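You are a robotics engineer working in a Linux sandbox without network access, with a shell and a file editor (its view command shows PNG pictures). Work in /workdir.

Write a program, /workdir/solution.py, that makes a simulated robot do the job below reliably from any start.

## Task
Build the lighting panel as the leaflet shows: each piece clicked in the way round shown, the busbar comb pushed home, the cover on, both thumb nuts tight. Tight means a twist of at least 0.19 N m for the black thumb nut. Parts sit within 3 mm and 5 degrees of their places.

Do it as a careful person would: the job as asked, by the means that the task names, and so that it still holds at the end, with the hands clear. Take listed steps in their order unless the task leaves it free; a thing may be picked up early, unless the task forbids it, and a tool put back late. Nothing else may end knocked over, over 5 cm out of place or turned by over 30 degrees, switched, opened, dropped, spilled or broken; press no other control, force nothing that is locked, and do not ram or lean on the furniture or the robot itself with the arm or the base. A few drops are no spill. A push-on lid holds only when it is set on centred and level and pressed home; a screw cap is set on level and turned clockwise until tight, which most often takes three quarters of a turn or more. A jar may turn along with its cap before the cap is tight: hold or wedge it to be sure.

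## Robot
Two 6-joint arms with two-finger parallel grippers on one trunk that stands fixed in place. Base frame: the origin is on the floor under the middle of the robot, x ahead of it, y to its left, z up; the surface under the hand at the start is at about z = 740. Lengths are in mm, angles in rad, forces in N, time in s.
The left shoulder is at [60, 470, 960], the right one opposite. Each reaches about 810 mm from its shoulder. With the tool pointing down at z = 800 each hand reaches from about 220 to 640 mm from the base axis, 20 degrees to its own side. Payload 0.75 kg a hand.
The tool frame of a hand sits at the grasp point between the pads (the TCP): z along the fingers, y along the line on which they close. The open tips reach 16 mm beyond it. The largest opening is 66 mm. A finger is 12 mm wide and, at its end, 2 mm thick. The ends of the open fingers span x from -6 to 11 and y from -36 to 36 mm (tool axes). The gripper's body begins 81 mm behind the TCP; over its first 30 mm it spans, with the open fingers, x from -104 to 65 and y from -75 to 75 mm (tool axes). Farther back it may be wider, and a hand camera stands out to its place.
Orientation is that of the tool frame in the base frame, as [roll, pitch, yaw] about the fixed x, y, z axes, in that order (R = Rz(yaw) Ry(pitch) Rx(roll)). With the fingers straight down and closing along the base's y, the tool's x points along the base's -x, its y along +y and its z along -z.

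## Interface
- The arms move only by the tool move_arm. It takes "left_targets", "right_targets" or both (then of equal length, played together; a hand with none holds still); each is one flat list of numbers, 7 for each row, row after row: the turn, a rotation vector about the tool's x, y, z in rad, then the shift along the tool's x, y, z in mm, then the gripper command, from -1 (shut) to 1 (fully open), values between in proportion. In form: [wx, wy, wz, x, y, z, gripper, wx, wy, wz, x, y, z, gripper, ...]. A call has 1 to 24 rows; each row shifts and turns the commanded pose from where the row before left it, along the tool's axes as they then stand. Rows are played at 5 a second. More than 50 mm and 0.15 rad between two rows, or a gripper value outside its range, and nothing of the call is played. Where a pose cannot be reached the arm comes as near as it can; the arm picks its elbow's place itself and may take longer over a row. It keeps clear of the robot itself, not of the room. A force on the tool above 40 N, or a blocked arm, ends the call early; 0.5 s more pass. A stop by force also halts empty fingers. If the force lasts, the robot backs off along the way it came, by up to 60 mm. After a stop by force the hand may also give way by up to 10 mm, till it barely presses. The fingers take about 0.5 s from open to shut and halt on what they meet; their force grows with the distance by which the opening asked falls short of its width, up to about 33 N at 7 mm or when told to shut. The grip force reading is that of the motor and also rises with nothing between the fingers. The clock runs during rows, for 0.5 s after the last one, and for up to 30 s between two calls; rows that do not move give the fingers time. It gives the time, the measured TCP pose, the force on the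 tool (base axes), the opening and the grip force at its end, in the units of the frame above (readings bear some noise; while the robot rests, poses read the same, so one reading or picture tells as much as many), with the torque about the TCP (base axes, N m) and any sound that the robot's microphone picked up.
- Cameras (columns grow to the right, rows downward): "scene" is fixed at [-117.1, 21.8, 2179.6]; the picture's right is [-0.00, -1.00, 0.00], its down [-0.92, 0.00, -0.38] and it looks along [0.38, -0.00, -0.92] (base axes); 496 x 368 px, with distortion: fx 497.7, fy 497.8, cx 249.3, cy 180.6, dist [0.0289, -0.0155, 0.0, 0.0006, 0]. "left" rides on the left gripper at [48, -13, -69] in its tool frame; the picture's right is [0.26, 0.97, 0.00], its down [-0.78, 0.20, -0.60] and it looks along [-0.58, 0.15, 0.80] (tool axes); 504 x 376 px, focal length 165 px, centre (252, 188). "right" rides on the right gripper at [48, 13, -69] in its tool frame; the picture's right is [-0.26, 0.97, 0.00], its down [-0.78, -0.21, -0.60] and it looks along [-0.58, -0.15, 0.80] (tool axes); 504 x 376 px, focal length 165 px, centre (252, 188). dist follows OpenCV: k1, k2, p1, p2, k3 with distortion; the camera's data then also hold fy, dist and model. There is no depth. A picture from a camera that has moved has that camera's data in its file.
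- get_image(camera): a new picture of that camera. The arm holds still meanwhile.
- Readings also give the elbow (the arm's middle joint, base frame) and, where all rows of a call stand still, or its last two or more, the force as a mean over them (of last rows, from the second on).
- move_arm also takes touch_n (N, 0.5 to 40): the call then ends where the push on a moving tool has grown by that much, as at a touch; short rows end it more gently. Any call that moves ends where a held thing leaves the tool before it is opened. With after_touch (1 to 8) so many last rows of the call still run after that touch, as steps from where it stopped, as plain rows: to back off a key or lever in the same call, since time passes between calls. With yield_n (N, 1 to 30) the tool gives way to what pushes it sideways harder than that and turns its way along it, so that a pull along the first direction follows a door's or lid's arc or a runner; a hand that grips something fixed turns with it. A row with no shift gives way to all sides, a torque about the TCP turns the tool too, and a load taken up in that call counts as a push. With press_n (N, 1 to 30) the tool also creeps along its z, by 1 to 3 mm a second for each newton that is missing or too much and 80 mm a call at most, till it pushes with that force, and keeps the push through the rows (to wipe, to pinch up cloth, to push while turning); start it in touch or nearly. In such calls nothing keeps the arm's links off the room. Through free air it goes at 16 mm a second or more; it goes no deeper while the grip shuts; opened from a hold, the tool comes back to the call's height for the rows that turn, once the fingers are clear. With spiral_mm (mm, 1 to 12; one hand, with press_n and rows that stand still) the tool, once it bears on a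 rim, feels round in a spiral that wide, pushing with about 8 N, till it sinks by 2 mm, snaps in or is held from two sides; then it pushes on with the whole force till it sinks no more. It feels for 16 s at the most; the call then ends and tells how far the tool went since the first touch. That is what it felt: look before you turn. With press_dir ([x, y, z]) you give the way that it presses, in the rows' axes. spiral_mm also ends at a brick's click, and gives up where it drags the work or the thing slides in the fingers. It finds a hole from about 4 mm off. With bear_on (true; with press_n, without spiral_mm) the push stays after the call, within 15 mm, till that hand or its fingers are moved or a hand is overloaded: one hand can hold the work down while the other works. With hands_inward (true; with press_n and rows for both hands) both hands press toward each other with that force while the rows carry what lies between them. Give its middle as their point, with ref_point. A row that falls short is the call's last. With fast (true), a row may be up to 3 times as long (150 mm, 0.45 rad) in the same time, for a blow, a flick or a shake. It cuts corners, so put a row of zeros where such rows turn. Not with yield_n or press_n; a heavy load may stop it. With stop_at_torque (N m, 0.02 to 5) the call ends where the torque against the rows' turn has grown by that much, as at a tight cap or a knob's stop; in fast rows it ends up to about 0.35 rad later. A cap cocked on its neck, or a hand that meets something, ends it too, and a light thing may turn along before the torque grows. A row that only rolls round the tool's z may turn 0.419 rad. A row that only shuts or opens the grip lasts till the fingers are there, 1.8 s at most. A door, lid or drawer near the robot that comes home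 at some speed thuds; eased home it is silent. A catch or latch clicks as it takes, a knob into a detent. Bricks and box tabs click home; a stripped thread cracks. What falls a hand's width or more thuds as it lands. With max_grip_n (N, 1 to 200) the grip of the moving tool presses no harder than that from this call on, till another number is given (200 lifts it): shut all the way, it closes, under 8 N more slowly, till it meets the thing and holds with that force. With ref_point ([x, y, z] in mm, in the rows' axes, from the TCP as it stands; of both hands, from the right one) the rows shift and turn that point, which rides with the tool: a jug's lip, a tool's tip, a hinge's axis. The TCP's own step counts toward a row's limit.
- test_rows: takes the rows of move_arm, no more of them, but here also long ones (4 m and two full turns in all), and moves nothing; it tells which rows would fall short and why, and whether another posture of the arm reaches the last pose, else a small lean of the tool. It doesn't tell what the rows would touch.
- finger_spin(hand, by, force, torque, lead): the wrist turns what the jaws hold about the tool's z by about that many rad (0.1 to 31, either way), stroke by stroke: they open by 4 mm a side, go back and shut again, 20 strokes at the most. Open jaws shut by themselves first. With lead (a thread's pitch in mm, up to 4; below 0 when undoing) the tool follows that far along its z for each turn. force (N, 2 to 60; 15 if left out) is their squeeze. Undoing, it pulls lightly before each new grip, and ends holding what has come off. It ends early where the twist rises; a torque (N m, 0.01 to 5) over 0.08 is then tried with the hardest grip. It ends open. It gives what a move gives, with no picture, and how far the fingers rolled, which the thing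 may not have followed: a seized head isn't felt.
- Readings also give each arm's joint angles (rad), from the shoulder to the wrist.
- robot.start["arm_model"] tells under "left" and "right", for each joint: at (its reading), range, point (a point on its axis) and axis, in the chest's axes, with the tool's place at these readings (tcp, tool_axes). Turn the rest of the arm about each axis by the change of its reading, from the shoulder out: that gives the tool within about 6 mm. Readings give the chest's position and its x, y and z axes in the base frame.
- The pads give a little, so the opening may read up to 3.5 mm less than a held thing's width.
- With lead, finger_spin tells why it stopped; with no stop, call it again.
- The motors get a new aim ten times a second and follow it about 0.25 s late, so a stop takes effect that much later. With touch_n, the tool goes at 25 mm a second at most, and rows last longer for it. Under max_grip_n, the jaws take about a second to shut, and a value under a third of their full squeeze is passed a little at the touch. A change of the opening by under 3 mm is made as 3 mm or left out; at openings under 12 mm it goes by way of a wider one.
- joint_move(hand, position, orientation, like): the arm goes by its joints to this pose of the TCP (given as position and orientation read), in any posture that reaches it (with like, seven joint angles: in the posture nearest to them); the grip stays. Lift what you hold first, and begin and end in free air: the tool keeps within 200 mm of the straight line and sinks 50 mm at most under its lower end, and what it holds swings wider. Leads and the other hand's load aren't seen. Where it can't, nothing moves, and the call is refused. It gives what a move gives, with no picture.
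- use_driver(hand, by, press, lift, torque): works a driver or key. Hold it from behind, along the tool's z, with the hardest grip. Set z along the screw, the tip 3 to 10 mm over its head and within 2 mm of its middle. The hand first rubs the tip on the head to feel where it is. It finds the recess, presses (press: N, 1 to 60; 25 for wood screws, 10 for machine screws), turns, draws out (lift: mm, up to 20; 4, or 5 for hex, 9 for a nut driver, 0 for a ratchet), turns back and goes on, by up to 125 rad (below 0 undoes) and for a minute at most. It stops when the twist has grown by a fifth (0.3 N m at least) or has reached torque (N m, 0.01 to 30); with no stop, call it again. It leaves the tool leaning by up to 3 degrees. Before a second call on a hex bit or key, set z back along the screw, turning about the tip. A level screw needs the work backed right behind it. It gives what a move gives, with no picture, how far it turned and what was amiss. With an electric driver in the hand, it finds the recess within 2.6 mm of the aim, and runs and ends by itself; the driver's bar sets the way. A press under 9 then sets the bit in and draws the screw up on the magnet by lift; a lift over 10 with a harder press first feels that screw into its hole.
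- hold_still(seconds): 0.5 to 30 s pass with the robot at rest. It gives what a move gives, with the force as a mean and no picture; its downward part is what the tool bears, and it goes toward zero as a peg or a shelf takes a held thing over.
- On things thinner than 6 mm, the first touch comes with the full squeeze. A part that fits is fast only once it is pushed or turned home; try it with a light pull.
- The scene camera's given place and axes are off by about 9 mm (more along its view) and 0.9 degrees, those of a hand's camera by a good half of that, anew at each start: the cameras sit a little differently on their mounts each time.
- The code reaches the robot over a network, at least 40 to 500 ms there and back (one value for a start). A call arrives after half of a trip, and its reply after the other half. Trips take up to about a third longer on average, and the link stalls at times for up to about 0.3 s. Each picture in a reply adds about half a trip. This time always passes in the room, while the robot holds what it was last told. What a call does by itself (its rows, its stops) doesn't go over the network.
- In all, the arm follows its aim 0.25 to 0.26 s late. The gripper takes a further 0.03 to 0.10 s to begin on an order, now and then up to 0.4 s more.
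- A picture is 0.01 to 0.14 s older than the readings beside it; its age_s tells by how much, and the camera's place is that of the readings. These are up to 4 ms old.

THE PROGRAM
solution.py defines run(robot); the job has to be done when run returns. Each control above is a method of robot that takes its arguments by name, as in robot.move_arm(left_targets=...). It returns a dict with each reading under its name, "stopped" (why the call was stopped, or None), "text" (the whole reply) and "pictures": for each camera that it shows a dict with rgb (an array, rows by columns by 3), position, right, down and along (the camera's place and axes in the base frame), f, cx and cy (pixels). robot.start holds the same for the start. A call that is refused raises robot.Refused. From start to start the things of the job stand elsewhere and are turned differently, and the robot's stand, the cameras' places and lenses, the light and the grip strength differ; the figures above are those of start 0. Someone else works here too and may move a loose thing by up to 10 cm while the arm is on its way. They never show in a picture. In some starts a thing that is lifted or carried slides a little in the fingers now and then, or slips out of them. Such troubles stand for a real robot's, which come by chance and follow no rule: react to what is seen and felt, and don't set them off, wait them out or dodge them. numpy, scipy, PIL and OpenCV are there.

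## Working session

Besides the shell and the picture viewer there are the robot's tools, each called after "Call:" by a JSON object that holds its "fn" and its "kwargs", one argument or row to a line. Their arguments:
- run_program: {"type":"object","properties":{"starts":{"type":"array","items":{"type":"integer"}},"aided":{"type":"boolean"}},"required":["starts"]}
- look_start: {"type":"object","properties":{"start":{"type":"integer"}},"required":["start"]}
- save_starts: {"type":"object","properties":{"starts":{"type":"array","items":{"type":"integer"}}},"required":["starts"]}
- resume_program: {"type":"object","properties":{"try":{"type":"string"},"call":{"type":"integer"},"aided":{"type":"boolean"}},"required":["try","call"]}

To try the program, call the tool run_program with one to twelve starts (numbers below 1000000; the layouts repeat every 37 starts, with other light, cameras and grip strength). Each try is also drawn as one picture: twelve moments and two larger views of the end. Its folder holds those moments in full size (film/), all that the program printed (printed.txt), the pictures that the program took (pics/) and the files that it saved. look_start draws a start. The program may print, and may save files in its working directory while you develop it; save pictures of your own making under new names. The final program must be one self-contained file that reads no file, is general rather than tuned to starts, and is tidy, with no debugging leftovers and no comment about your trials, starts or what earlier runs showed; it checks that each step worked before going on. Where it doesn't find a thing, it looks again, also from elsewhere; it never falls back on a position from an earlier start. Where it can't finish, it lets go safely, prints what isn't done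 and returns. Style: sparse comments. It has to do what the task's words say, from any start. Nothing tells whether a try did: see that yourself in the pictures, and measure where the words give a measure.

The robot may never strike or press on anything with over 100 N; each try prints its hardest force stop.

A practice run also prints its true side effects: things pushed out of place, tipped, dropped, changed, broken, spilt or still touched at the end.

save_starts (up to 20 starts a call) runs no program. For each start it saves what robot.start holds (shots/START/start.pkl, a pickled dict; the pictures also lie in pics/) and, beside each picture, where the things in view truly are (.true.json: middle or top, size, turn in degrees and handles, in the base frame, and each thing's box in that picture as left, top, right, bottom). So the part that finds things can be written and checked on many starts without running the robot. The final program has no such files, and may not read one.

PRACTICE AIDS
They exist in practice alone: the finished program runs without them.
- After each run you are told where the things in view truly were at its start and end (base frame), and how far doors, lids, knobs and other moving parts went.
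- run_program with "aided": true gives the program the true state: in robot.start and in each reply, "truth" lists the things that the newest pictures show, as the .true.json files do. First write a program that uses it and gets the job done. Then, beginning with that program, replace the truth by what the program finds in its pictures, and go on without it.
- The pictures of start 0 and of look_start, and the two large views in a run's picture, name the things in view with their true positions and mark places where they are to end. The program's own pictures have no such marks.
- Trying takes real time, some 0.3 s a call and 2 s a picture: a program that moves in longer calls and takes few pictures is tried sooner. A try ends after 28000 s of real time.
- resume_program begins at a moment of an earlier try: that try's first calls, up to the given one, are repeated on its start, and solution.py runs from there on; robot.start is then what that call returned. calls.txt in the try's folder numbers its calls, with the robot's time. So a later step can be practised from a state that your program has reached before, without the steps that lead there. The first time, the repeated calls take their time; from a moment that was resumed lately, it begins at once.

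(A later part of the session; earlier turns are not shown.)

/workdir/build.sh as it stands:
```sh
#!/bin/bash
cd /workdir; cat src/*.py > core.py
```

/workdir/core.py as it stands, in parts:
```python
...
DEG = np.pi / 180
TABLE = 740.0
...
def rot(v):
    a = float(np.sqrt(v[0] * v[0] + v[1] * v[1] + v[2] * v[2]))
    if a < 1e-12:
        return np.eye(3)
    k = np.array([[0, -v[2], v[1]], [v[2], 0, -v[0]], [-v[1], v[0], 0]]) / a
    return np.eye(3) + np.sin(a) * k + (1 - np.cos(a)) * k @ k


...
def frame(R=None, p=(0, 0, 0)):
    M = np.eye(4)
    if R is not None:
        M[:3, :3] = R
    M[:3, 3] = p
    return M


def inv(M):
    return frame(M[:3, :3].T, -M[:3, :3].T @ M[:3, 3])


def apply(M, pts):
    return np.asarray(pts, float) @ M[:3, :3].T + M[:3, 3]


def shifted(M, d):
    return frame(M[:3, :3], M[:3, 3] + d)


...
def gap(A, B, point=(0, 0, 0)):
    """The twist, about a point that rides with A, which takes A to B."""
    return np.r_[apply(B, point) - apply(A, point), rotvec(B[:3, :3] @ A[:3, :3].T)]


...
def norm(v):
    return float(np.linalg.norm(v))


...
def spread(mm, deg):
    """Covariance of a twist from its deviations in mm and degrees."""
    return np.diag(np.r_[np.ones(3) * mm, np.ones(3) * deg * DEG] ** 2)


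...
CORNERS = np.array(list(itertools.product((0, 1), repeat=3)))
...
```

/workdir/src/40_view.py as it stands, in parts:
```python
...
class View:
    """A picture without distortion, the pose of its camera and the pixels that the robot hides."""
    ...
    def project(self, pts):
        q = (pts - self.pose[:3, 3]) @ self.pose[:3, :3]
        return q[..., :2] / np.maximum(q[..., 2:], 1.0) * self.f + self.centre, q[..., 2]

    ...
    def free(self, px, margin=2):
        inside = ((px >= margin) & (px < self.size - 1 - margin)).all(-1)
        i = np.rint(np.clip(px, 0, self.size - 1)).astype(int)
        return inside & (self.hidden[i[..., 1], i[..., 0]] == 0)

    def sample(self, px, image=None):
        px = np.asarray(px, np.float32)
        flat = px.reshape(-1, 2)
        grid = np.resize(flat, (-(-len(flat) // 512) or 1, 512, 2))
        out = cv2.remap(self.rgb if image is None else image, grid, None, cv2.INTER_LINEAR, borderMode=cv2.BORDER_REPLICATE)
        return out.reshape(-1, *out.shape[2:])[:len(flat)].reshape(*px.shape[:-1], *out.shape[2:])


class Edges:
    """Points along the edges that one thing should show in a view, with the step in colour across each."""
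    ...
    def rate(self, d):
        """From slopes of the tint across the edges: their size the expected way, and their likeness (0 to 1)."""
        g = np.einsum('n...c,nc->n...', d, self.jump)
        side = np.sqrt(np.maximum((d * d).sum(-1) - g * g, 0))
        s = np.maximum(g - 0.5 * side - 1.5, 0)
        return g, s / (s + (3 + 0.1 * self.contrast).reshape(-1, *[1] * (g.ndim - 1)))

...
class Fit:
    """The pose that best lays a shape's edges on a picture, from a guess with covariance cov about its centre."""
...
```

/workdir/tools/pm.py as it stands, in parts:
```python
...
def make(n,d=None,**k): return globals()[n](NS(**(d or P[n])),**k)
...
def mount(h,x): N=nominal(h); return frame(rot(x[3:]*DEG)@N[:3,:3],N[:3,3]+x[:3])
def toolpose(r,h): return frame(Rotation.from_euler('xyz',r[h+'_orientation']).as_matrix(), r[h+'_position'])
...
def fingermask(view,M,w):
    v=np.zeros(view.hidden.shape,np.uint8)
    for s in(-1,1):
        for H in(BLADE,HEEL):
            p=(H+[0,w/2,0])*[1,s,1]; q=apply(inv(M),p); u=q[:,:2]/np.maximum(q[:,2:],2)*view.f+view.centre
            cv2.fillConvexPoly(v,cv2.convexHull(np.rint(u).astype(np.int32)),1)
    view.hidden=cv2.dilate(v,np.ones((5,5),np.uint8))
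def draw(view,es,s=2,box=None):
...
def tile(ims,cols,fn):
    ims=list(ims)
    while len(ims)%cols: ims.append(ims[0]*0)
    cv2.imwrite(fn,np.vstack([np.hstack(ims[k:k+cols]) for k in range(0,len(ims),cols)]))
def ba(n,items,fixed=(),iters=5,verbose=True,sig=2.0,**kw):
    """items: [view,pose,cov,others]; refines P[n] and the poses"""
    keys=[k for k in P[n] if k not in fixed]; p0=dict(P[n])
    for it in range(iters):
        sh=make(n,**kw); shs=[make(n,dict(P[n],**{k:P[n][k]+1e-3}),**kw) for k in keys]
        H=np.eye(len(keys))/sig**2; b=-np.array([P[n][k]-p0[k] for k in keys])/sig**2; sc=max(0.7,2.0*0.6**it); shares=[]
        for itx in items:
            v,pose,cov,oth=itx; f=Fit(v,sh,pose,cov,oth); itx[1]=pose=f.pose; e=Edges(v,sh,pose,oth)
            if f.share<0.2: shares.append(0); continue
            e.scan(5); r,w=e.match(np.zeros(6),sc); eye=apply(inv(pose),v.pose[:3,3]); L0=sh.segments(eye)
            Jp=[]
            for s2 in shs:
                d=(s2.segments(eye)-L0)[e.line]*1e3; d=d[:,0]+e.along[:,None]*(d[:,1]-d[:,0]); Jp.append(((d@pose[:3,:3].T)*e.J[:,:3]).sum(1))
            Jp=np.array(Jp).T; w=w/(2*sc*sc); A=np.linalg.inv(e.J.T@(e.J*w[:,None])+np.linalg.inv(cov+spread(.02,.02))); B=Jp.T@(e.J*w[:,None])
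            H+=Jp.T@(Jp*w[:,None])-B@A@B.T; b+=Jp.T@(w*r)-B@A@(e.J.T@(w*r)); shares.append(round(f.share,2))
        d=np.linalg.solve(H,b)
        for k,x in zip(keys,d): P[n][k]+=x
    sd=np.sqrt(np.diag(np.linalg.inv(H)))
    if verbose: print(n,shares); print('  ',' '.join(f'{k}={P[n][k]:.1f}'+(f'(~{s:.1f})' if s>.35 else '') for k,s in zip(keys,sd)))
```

View /workdir/v/a.png

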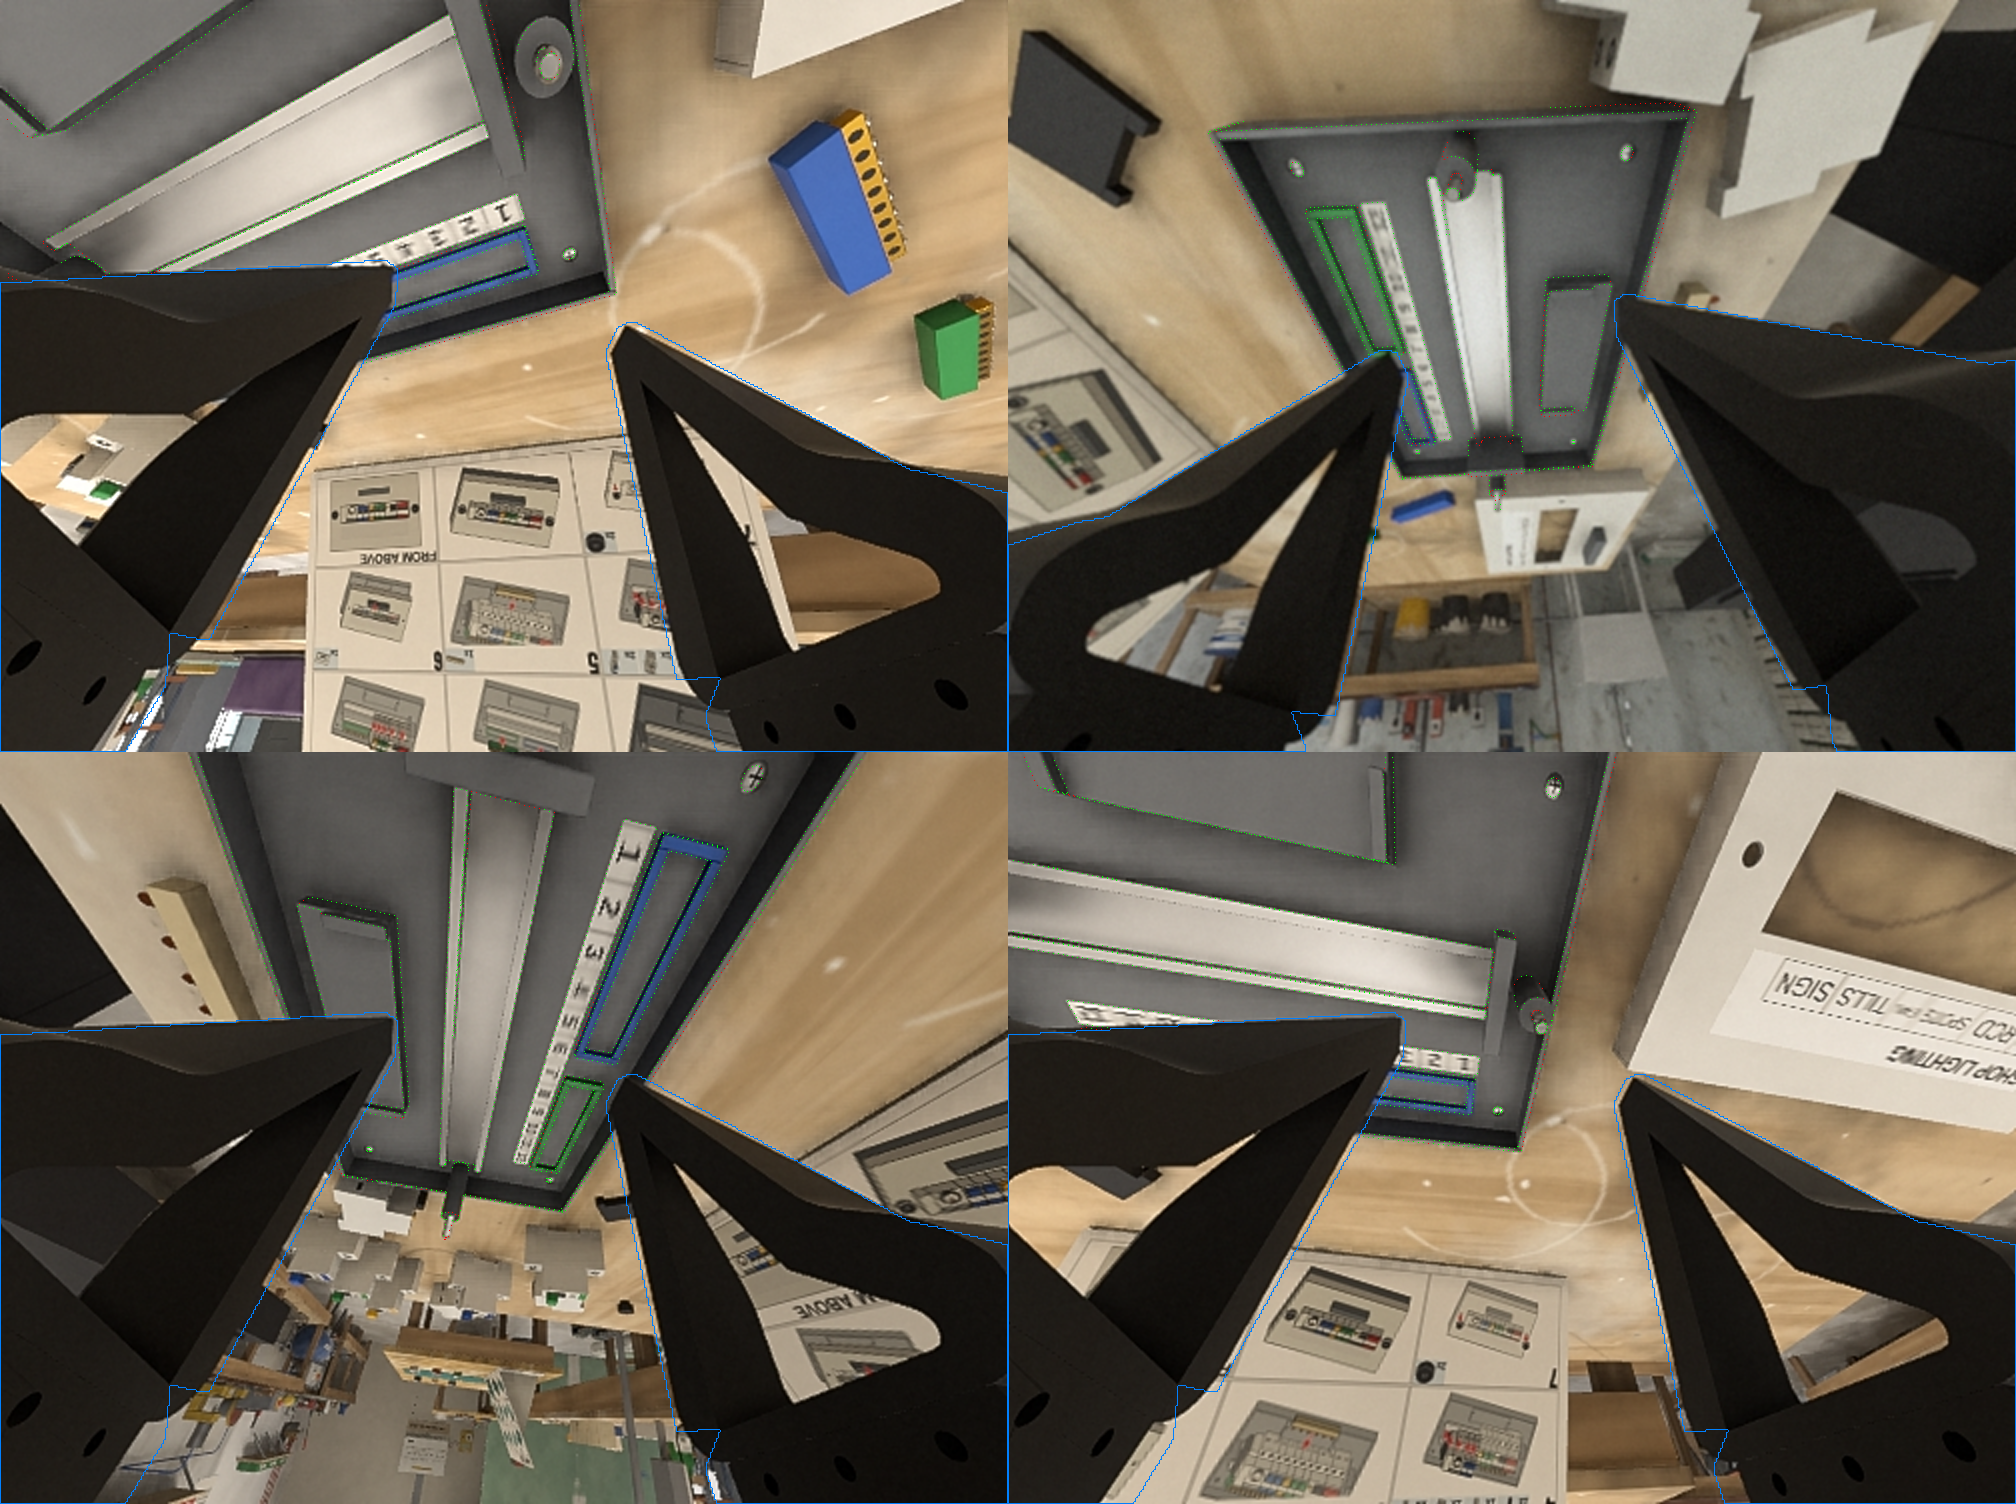

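```bash
cd /workdir
cat >> src/40_view.py <<'E'
def sweep(view, shape, poses, radius, others=(), keep=3):
    """Slides each pose over the bench within radius; gives the best (score, pose) pairs."""
    results = []
    slopes = None
    for pose in poses:
        e = Edges(view, shape, pose, others, step=3.0)
        if e.weight.sum() < 3:
            continue
        i = np.arange(0, len(e.px), 1 + len(e.px) // 120)
        move = [view.project(e.pts[i] + d)[0] - e.px[i] for d in (X, Y)]
        scale = float(np.sqrt(np.median((move[0] ** 2 + move[1] ** 2).sum(1)) / 2))
        if slopes is None:
            blur = float(np.clip(0.035 * shape.radius * scale, 0.6, 2.5))
            smooth = cv2.GaussianBlur(view.tint, (0, 0), blur)
            slopes = [cv2.Sobel(smooth, -1, a, 1 - a, ksize=1) * (0.6 + 0.5 * blur) * (view.hidden == 0)[..., None] for a in (1, 0)]
        pitch = max(1.4 * blur / scale, radius / 12)
        grid = np.mgrid[-radius:radius + 1e-6:pitch, -radius:radius + 1e-6:pitch].reshape(2, -1).T
        grid = grid[np.linalg.norm(grid, axis=1) <= radius * 1.1]
        px = e.px[i, None] + move[0][:, None] * grid[:, :1] + move[1][:, None] * grid[:, 1:]
        d = sum(view.sample(px, slopes[a]) * e.normal[i, a, None, None] for a in (0, 1))
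        e.jump, e.contrast = e.jump[i], e.contrast[i]
        score = e.weight[i] @ (e.rate(d)[1] * view.free(px)) / (e.weight[i].sum() + 2)
        results.append((float(score.max()), shifted(pose, np.r_[grid[score.argmax()], 0])))
    return sorted(results, key=lambda r: -r[0])[:keep]


E
./build.sh; cat >> tools/pm.py <<'E'
SH={'left':np.array([60,470,960.]),'right':np.array([60,-470,960.])}
def fk(h,q):
    R=rot(Z*q[0])@rot(Y*q[1]); p=SH[h]+R@[59.55,0,300]; R=R@rot(Y*q[2]); p=p+R[:,2]*300
    R=R@rot(Z*q[3])@rot(Y*q[4])@rot(Z*q[5]); return frame(R,p+199.8*R[:,2])
def joints(r,h):
    import dev0
    M=toolpose(r,h); q=np.array(r[h+'_joint angles'])[[0,1,3,4,5,6]]
    if h=='left': q[[0,3,5]]*=-1
    return q
def resting(shape,R,xy):
    c=shape.bounds[0]+CORNERS*(shape.bounds[1]-shape.bounds[0]); z=(c@R.T)[:,2].min(); m=R@shape.centre
    return frame(R,[xy[0]-m[0],xy[1]-m[1],TABLE-z])
E
cat > tools/fitparts.py <<'E'
from pm import *
from scipy.optimize import least_squares
np.set_printoptions(precision=2,suppress=True,linewidth=170)
L=pickle.load(open('runs/005_start0/log.pkl','rb')); g,XX=pickle.load(open('fing.pkl','rb')); C=pickle.load(open('base0.pkl','rb'))
B=frame(rot(Z*-90*DEG),[477,67,740]); sh=make('base'); obs=[]
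for i,c in C.items():
    t,h,r,l=L[i]; M=mount(h,XX[int(h=='right')]); v=View(r['pictures'][h],B@frame(None,[0,0,5])@c,h); fingermask(v,M,66)
    f=Fit(v,sh,B,spread(3,1.5)); obs.append((h,joints(l,h),inv(f.pose)@v.pose@inv(M)))
def res(x):
    Bp=frame(rot(Z*x[14]),[x[12],x[13],740])
    return np.r_[np.concatenate([gap(fk(h,q+x[6*(h=='right'):][:6]*DEG),Bp@t)/[1,1,1,.005,.005,.005] for h,q,t in obs]),x[:12]/3]
x=least_squares(res,np.r_[np.zeros(12),477,67,-1.57]).x; print(x); print(res(x)[:48].reshape(-1,6))
def view(i):
    t,h,r,l=L[i]; M=mount(h,XX[int(h=='right')]); v=View(r['pictures'][h],fk(h,joints(l,h)+x[6*(h=='right'):][:6]*DEG)@M,h); fingermask(v,M,66); return v
ims=[]
for n,idx,xy,rests,fixed in [('comb',range(14,19),(332,77),[np.eye(3)],['hx','y0']),('bar',range(19,24),(574,322),[rot(X*np.pi/2)],['hx']),('cover',range(24,29),(408,410),[np.eye(3)],['hx','t']),
   ('main',range(32,37),(504,-431),[rot(Y*np.pi/2),rot(-Y*np.pi/2)],['hy']),('trip',range(37,42),(407,-116),[rot(Y*np.pi/2),rot(-Y*np.pi/2)],['hy']),('breaker',range(42,47),(521,-268),[np.eye(3)],['hy']),('time',[47,48],(634,-293),[rot(Y*np.pi/2),rot(-Y*np.pi/2)],['hy']),('blank',range(49,53),(320,-61),[rot(Y*np.pi/2)],['hy'])]:
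    sh=make(n); vs=[view(i) for i in idx]; best=None
    for R in rests:
        s,p=sweep(vs[0],sh,[resting(sh,rot(Z*a*DEG)@R,xy) for a in range(0,360,6)],20,keep=1)[0]
        fs=[Fit(v,sh,p,spread(4,2)) for v in vs]; sc=sum(f.share for f in fs)
        if best is None or sc>best[0]: best=(sc,fs)
    items=[[v,f.pose,spread(1.5,1),[]] for v,f in zip(vs,best[1])]
    ba(n,items,fixed=fixed,iters=7); sh=make(n)
    print('   ',[(apply(p,sh.centre).round().tolist()) for _,p,_,_ in items])
    for v,p,_,_ in items[-2:]:
        u=np.clip(v.project(apply(p,sh.centre))[0]-70,0,[364,236]).astype(int); ims.append(draw(v,[Edges(v,sh,p)],3,[*u,*(u+140)]))
tile(ims,4,'v/a.png'); pickle.dump(P,open('params.pkl','wb'))
E
sed -i 's/shares.append(round(f.share,2))/shares.append(round(float(f.share),2))/' tools/pm.py; python3 tools/fitparts.py
```

```text
[ -0.3   -0.59   1.09   1.86   2.93   3.07   0.67  -0.22   0.01   0.46   1.57  -3.24 462.95  80.19  -1.56]
[[ 0.14  0.72  0.21 -0.53 -0.09 -0.04]
 [-0.23 -0.03 -0.34 -0.15 -0.45 -0.58]
 [-0.23  0.06  0.14 -0.1   0.18  0.19]
 [ 0.22 -0.13 -0.16  0.14 -0.26 -0.06]
 [ 1.18 -0.59  0.46 -0.34  0.71  0.39]
 [-1.51 -0.5  -0.23  0.24  0.21 -0.33]
 [ 0.15  0.12  0.39  0.35  0.04  0.19]
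 [ 0.28  0.36 -0.52 -0.03 -0.33  0.2 ]]
comb [0.47, 0.55, 0.49, 0.66, 0.5]
   y1=0.6 z=16.5(~0.5) pitch=18.1 pr=2.5 py=12.2 pz=9.4(~0.5)
    [[320.0, 83.0, 749.0], [321.0, 83.0, 748.0], [321.0, 83.0, 748.0], [321.0, 83.0, 748.0], [322.0, 84.0, 749.0]]
bar [0.45, 0.53, 0.45, 0.53, 0.54]
   hy=8.9 z=15.8 bx=42.5 by=4.7 bz=23.6
    [[559.0, 328.0, 748.0], [560.0, 327.0, 747.0], [564.0, 325.0, 759.0], [556.0, 323.0, 761.0], [560.0, 327.0, 748.0]]
cover [0.72, 0.72, 0.69, 0.71, 0.57]
   hy=97.7 z=31.5(~0.6) wx=108.5 wy=23.2 hdx=46.9(~0.5) hy0=-63.1 hy1=-42.5 hz=53.3(~0.7) tx=128.7 tr=3.7
    [[393.0, 412.0, 765.0], [393.0, 412.0, 765.0], [392.0, 413.0, 764.0], [392.0, 412.0, 764.0], [392.0, 413.0, 763.0]]
main [0.72, 0.57, 0.62, 0.6, 0.65]
   w=18.0 sly=17.7 slz=5.4 sh=44.1 ny=22.4 nz=67.8 lx=15.6(~0.4) ly0=-17.5 ly1=-7.6 lz=76.0 s0=13.6(~0.7) s1=21.1(~0.5)
    [[498.0, -424.0, 759.0], [499.0, -425.0, 760.0], [497.0, -424.0, 759.0], [499.0, -424.0, 759.0], [499.0, -425.0, 759.0]]
trip [0.62, 0.57, 0.66, 0.59, 0.57]
   w=17.8 sly=17.6 slz=5.4 sh=44.2 ny=22.5 nz=67.8 lx0=-15.5(~1.3) lx1=1.6(~1.0) ly0=-17.7(~0.4) ly1=-8.1(~0.7) lz=76.0(~0.4) s0=13.7(~0.4) s1=20.8(~0.4) bx=10.0(~1.0) by=-11.4(~0.8) br=2.3(~0.7) bz=70.9(~0.5)
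    [[395.0, -112.0, 760.0], [397.0, -112.0, 760.0], [395.0, -111.0, 759.0], [396.0, -112.0, 760.0], [397.0, -113.0, 758.0]]
breaker [0.56, 0.53, 0.47, 0.54, 0.52]
   w=9.0 sly=18.0(~1.7) slz=4.4(~1.6) sh=44.9(~0.6) ny=22.6 nz=68.8(~0.6) lx=6.6 ly0=-17.6 ly1=-7.6 lz=77.3(~0.6) s0=13.6 s1=20.8 k0=-16.0(~2.0) k1=0.5 kx=6.9 scy=32.0 scr=4.0
    [[512.0, -262.0, 781.0], [515.0, -261.0, 780.0], [513.0, -260.0, 780.0], [514.0, -261.0, 779.0], [514.0, -261.0, 779.0]]
time [0.57, 0.59]
   w=17.9 sly=17.9(~0.5) slz=5.4 sh=43.9(~0.4) ny=22.5 nz=67.5(~0.5) dy=-8.6(~0.4) dr=13.3 dz=71.7(~0.5) er=10.0 ez=72.5(~0.6)
    [[625.0, -284.0, 759.0], [627.0, -284.0, 759.0]]
blank [0.7, 0.57, 0.63, 0.6]
   w=8.9(~0.6) sly=17.7 slz=5.5 sh=43.9 ny=22.5 nz=67.7
    [[309.0, -57.0, 749.0], [310.0, -57.0, 750.0], [308.0, -57.0, 749.0], [309.0, -57.0, 749.0]]
```

View /workdir/v/a.png

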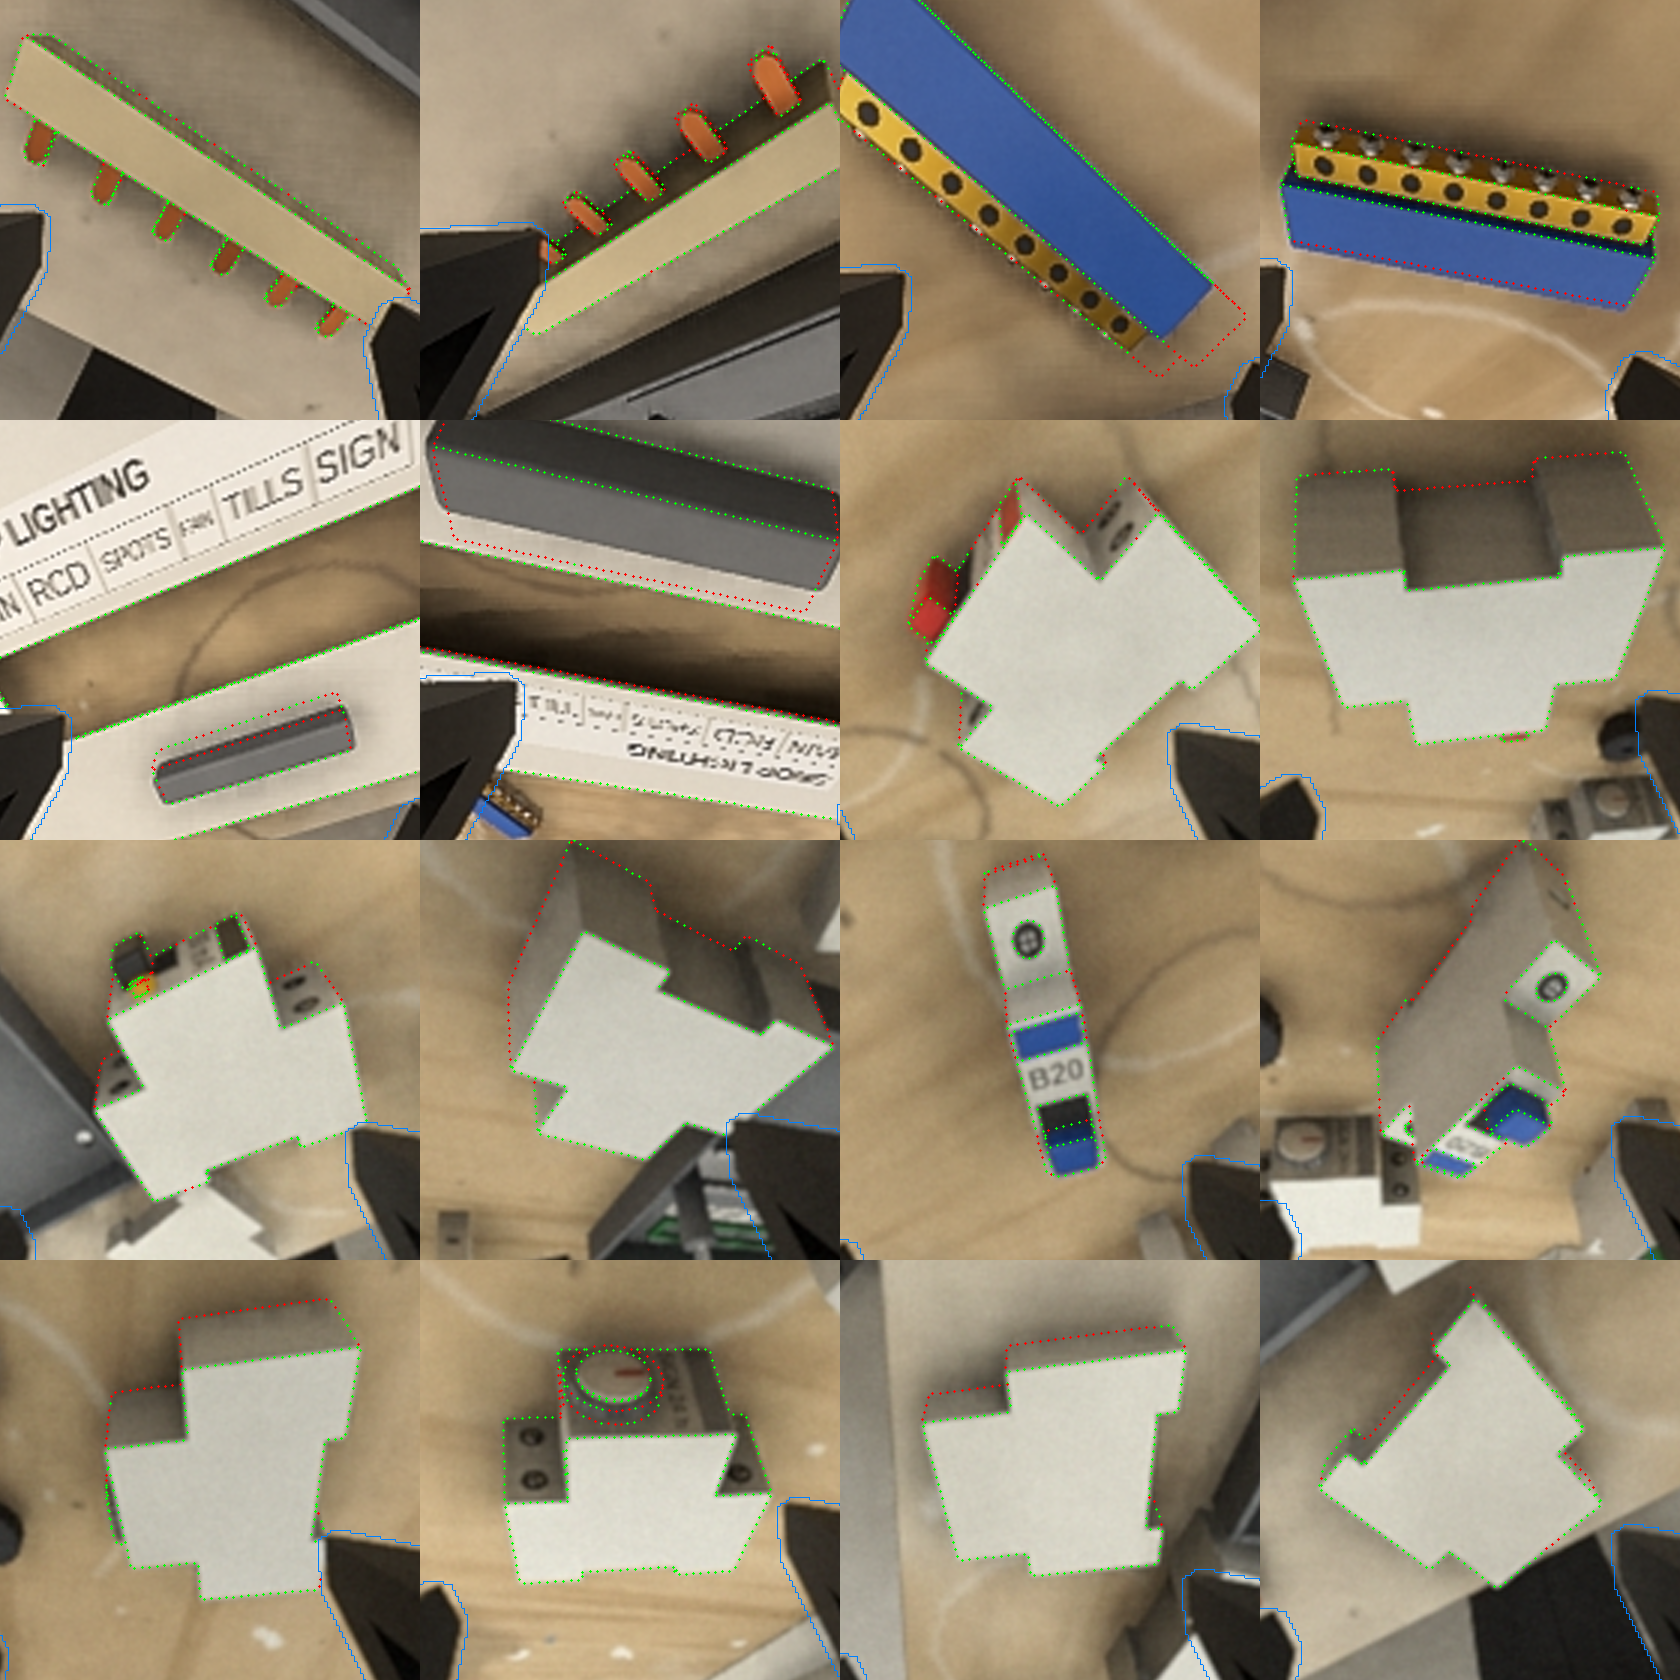

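```bash
cd /workdir; ls -la . src tools runs v | head -150; cat build.sh
```

```text
.:
total 88
drwxr-xr-x 10 agent agent  4096 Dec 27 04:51 .
drwxr-xr-x 22 root  root   4096 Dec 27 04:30 ..
drwxr-xr-x  2 agent agent  4096 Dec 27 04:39 __pycache__
-rw-r--r--  1 agent agent  1418 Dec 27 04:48 base0.pkl
-rwxr-xr-x  1 agent agent    48 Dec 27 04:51 build.sh
-rw-r--r--  1 agent agent 17624 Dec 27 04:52 core.py
-rw-r--r--  1 agent agent  3291 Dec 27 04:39 dev0.py
-rw-r--r--  1 agent agent  3833 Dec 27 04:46 fing.pkl
-rw-r--r--  1 agent agent  3132 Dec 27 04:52 params.pkl
drwxr-xr-x  2 agent agent  4096 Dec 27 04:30 pics
drwxr-xr-x 11 agent agent  4096 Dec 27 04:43 runs
drwxr-xr-x 39 agent agent  4096 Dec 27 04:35 shots
-rw-r--r--  1 agent agent   581 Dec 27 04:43 solution.py
drwxr-xr-x  2 agent agent  4096 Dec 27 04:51 src
drwxr-xr-x  3 agent agent  4096 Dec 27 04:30 start0
drwxr-xr-x  2 agent agent  4096 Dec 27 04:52 tools
drwxr-xr-x  2 agent agent  4096 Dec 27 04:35 v

runs:
total 44
drwxr-xr-x 11 agent agent 4096 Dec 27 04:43 .
drwxr-xr-x 10 agent agent 4096 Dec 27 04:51 ..
drwxr-xr-x  3 agent agent 4096 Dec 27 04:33 002_start1
drwxr-xr-x  4 agent agent 4096 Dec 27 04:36 004_start0
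drwxr-xr-x  4 agent agent 4096 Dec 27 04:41 005_start0
drwxr-xr-x  4 agent agent 4096 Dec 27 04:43 006_start0
drwxr-xr-x  4 agent agent 4096 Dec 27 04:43 006_start1
drwxr-xr-x  4 agent agent 4096 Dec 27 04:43 006_start2
drwxr-xr-x  4 agent agent 4096 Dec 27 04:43 006_start3
drwxr-xr-x  4 agent agent 4096 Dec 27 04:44 007_start0
drwxr-xr-x  4 agent agent 4096 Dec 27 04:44 007_start3

src:
total 32
drwxr-xr-x  2 agent agent  4096 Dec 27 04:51 .
drwxr-xr-x 10 agent agent  4096 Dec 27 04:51 ..
-rw-r--r--  1 agent agent  1930 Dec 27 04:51 10_geom.py
-rw-r--r--  1 agent agent  5007 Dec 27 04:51 20_shape.py
-rw-r--r--  1 agent agent 10687 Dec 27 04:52 40_view.py

tools:
total 52
drwxr-xr-x  2 agent agent 4096 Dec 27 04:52 .
drwxr-xr-x 10 agent agent 4096 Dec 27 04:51 ..
-rw-r--r--  1 agent agent 4035 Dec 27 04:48 base0.py
-rw-r--r--  1 agent agent 1193 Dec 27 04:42 crop.py
-rw-r--r--  1 agent agent 2246 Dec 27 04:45 fing0.py
-rw-r--r--  1 agent agent 4786 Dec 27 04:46 fing1.py
-rw-r--r--  1 agent agent  684 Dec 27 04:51 fitbase.py
-rw-r--r--  1 agent agent 2249 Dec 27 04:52 fitparts.py
-rw-r--r--  1 agent agent  641 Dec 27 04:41 mont.py
-rw-r--r--  1 agent agent 8116 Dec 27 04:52 pm.py
-rw-r--r--  1 agent agent  281 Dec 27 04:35 up.py

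v:
total 16668
drwxr-xr-x  2 agent agent    4096 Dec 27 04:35 .
drwxr-xr-x 10 agent agent    4096 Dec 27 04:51 ..
-rw-r--r--  1 agent agent 2881002 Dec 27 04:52 a.png
-rw-r--r--  1 agent agent 3586580 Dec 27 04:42 b.png
-rw-r--r--  1 agent agent 3498910 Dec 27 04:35 m0.png
-rw-r--r--  1 agent agent 3516096 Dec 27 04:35 m1.png
-rw-r--r--  1 agent agent 3567520 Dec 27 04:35 m2.png
#!/bin/bash
cd /workdir; cat src/*.py > core.py
```

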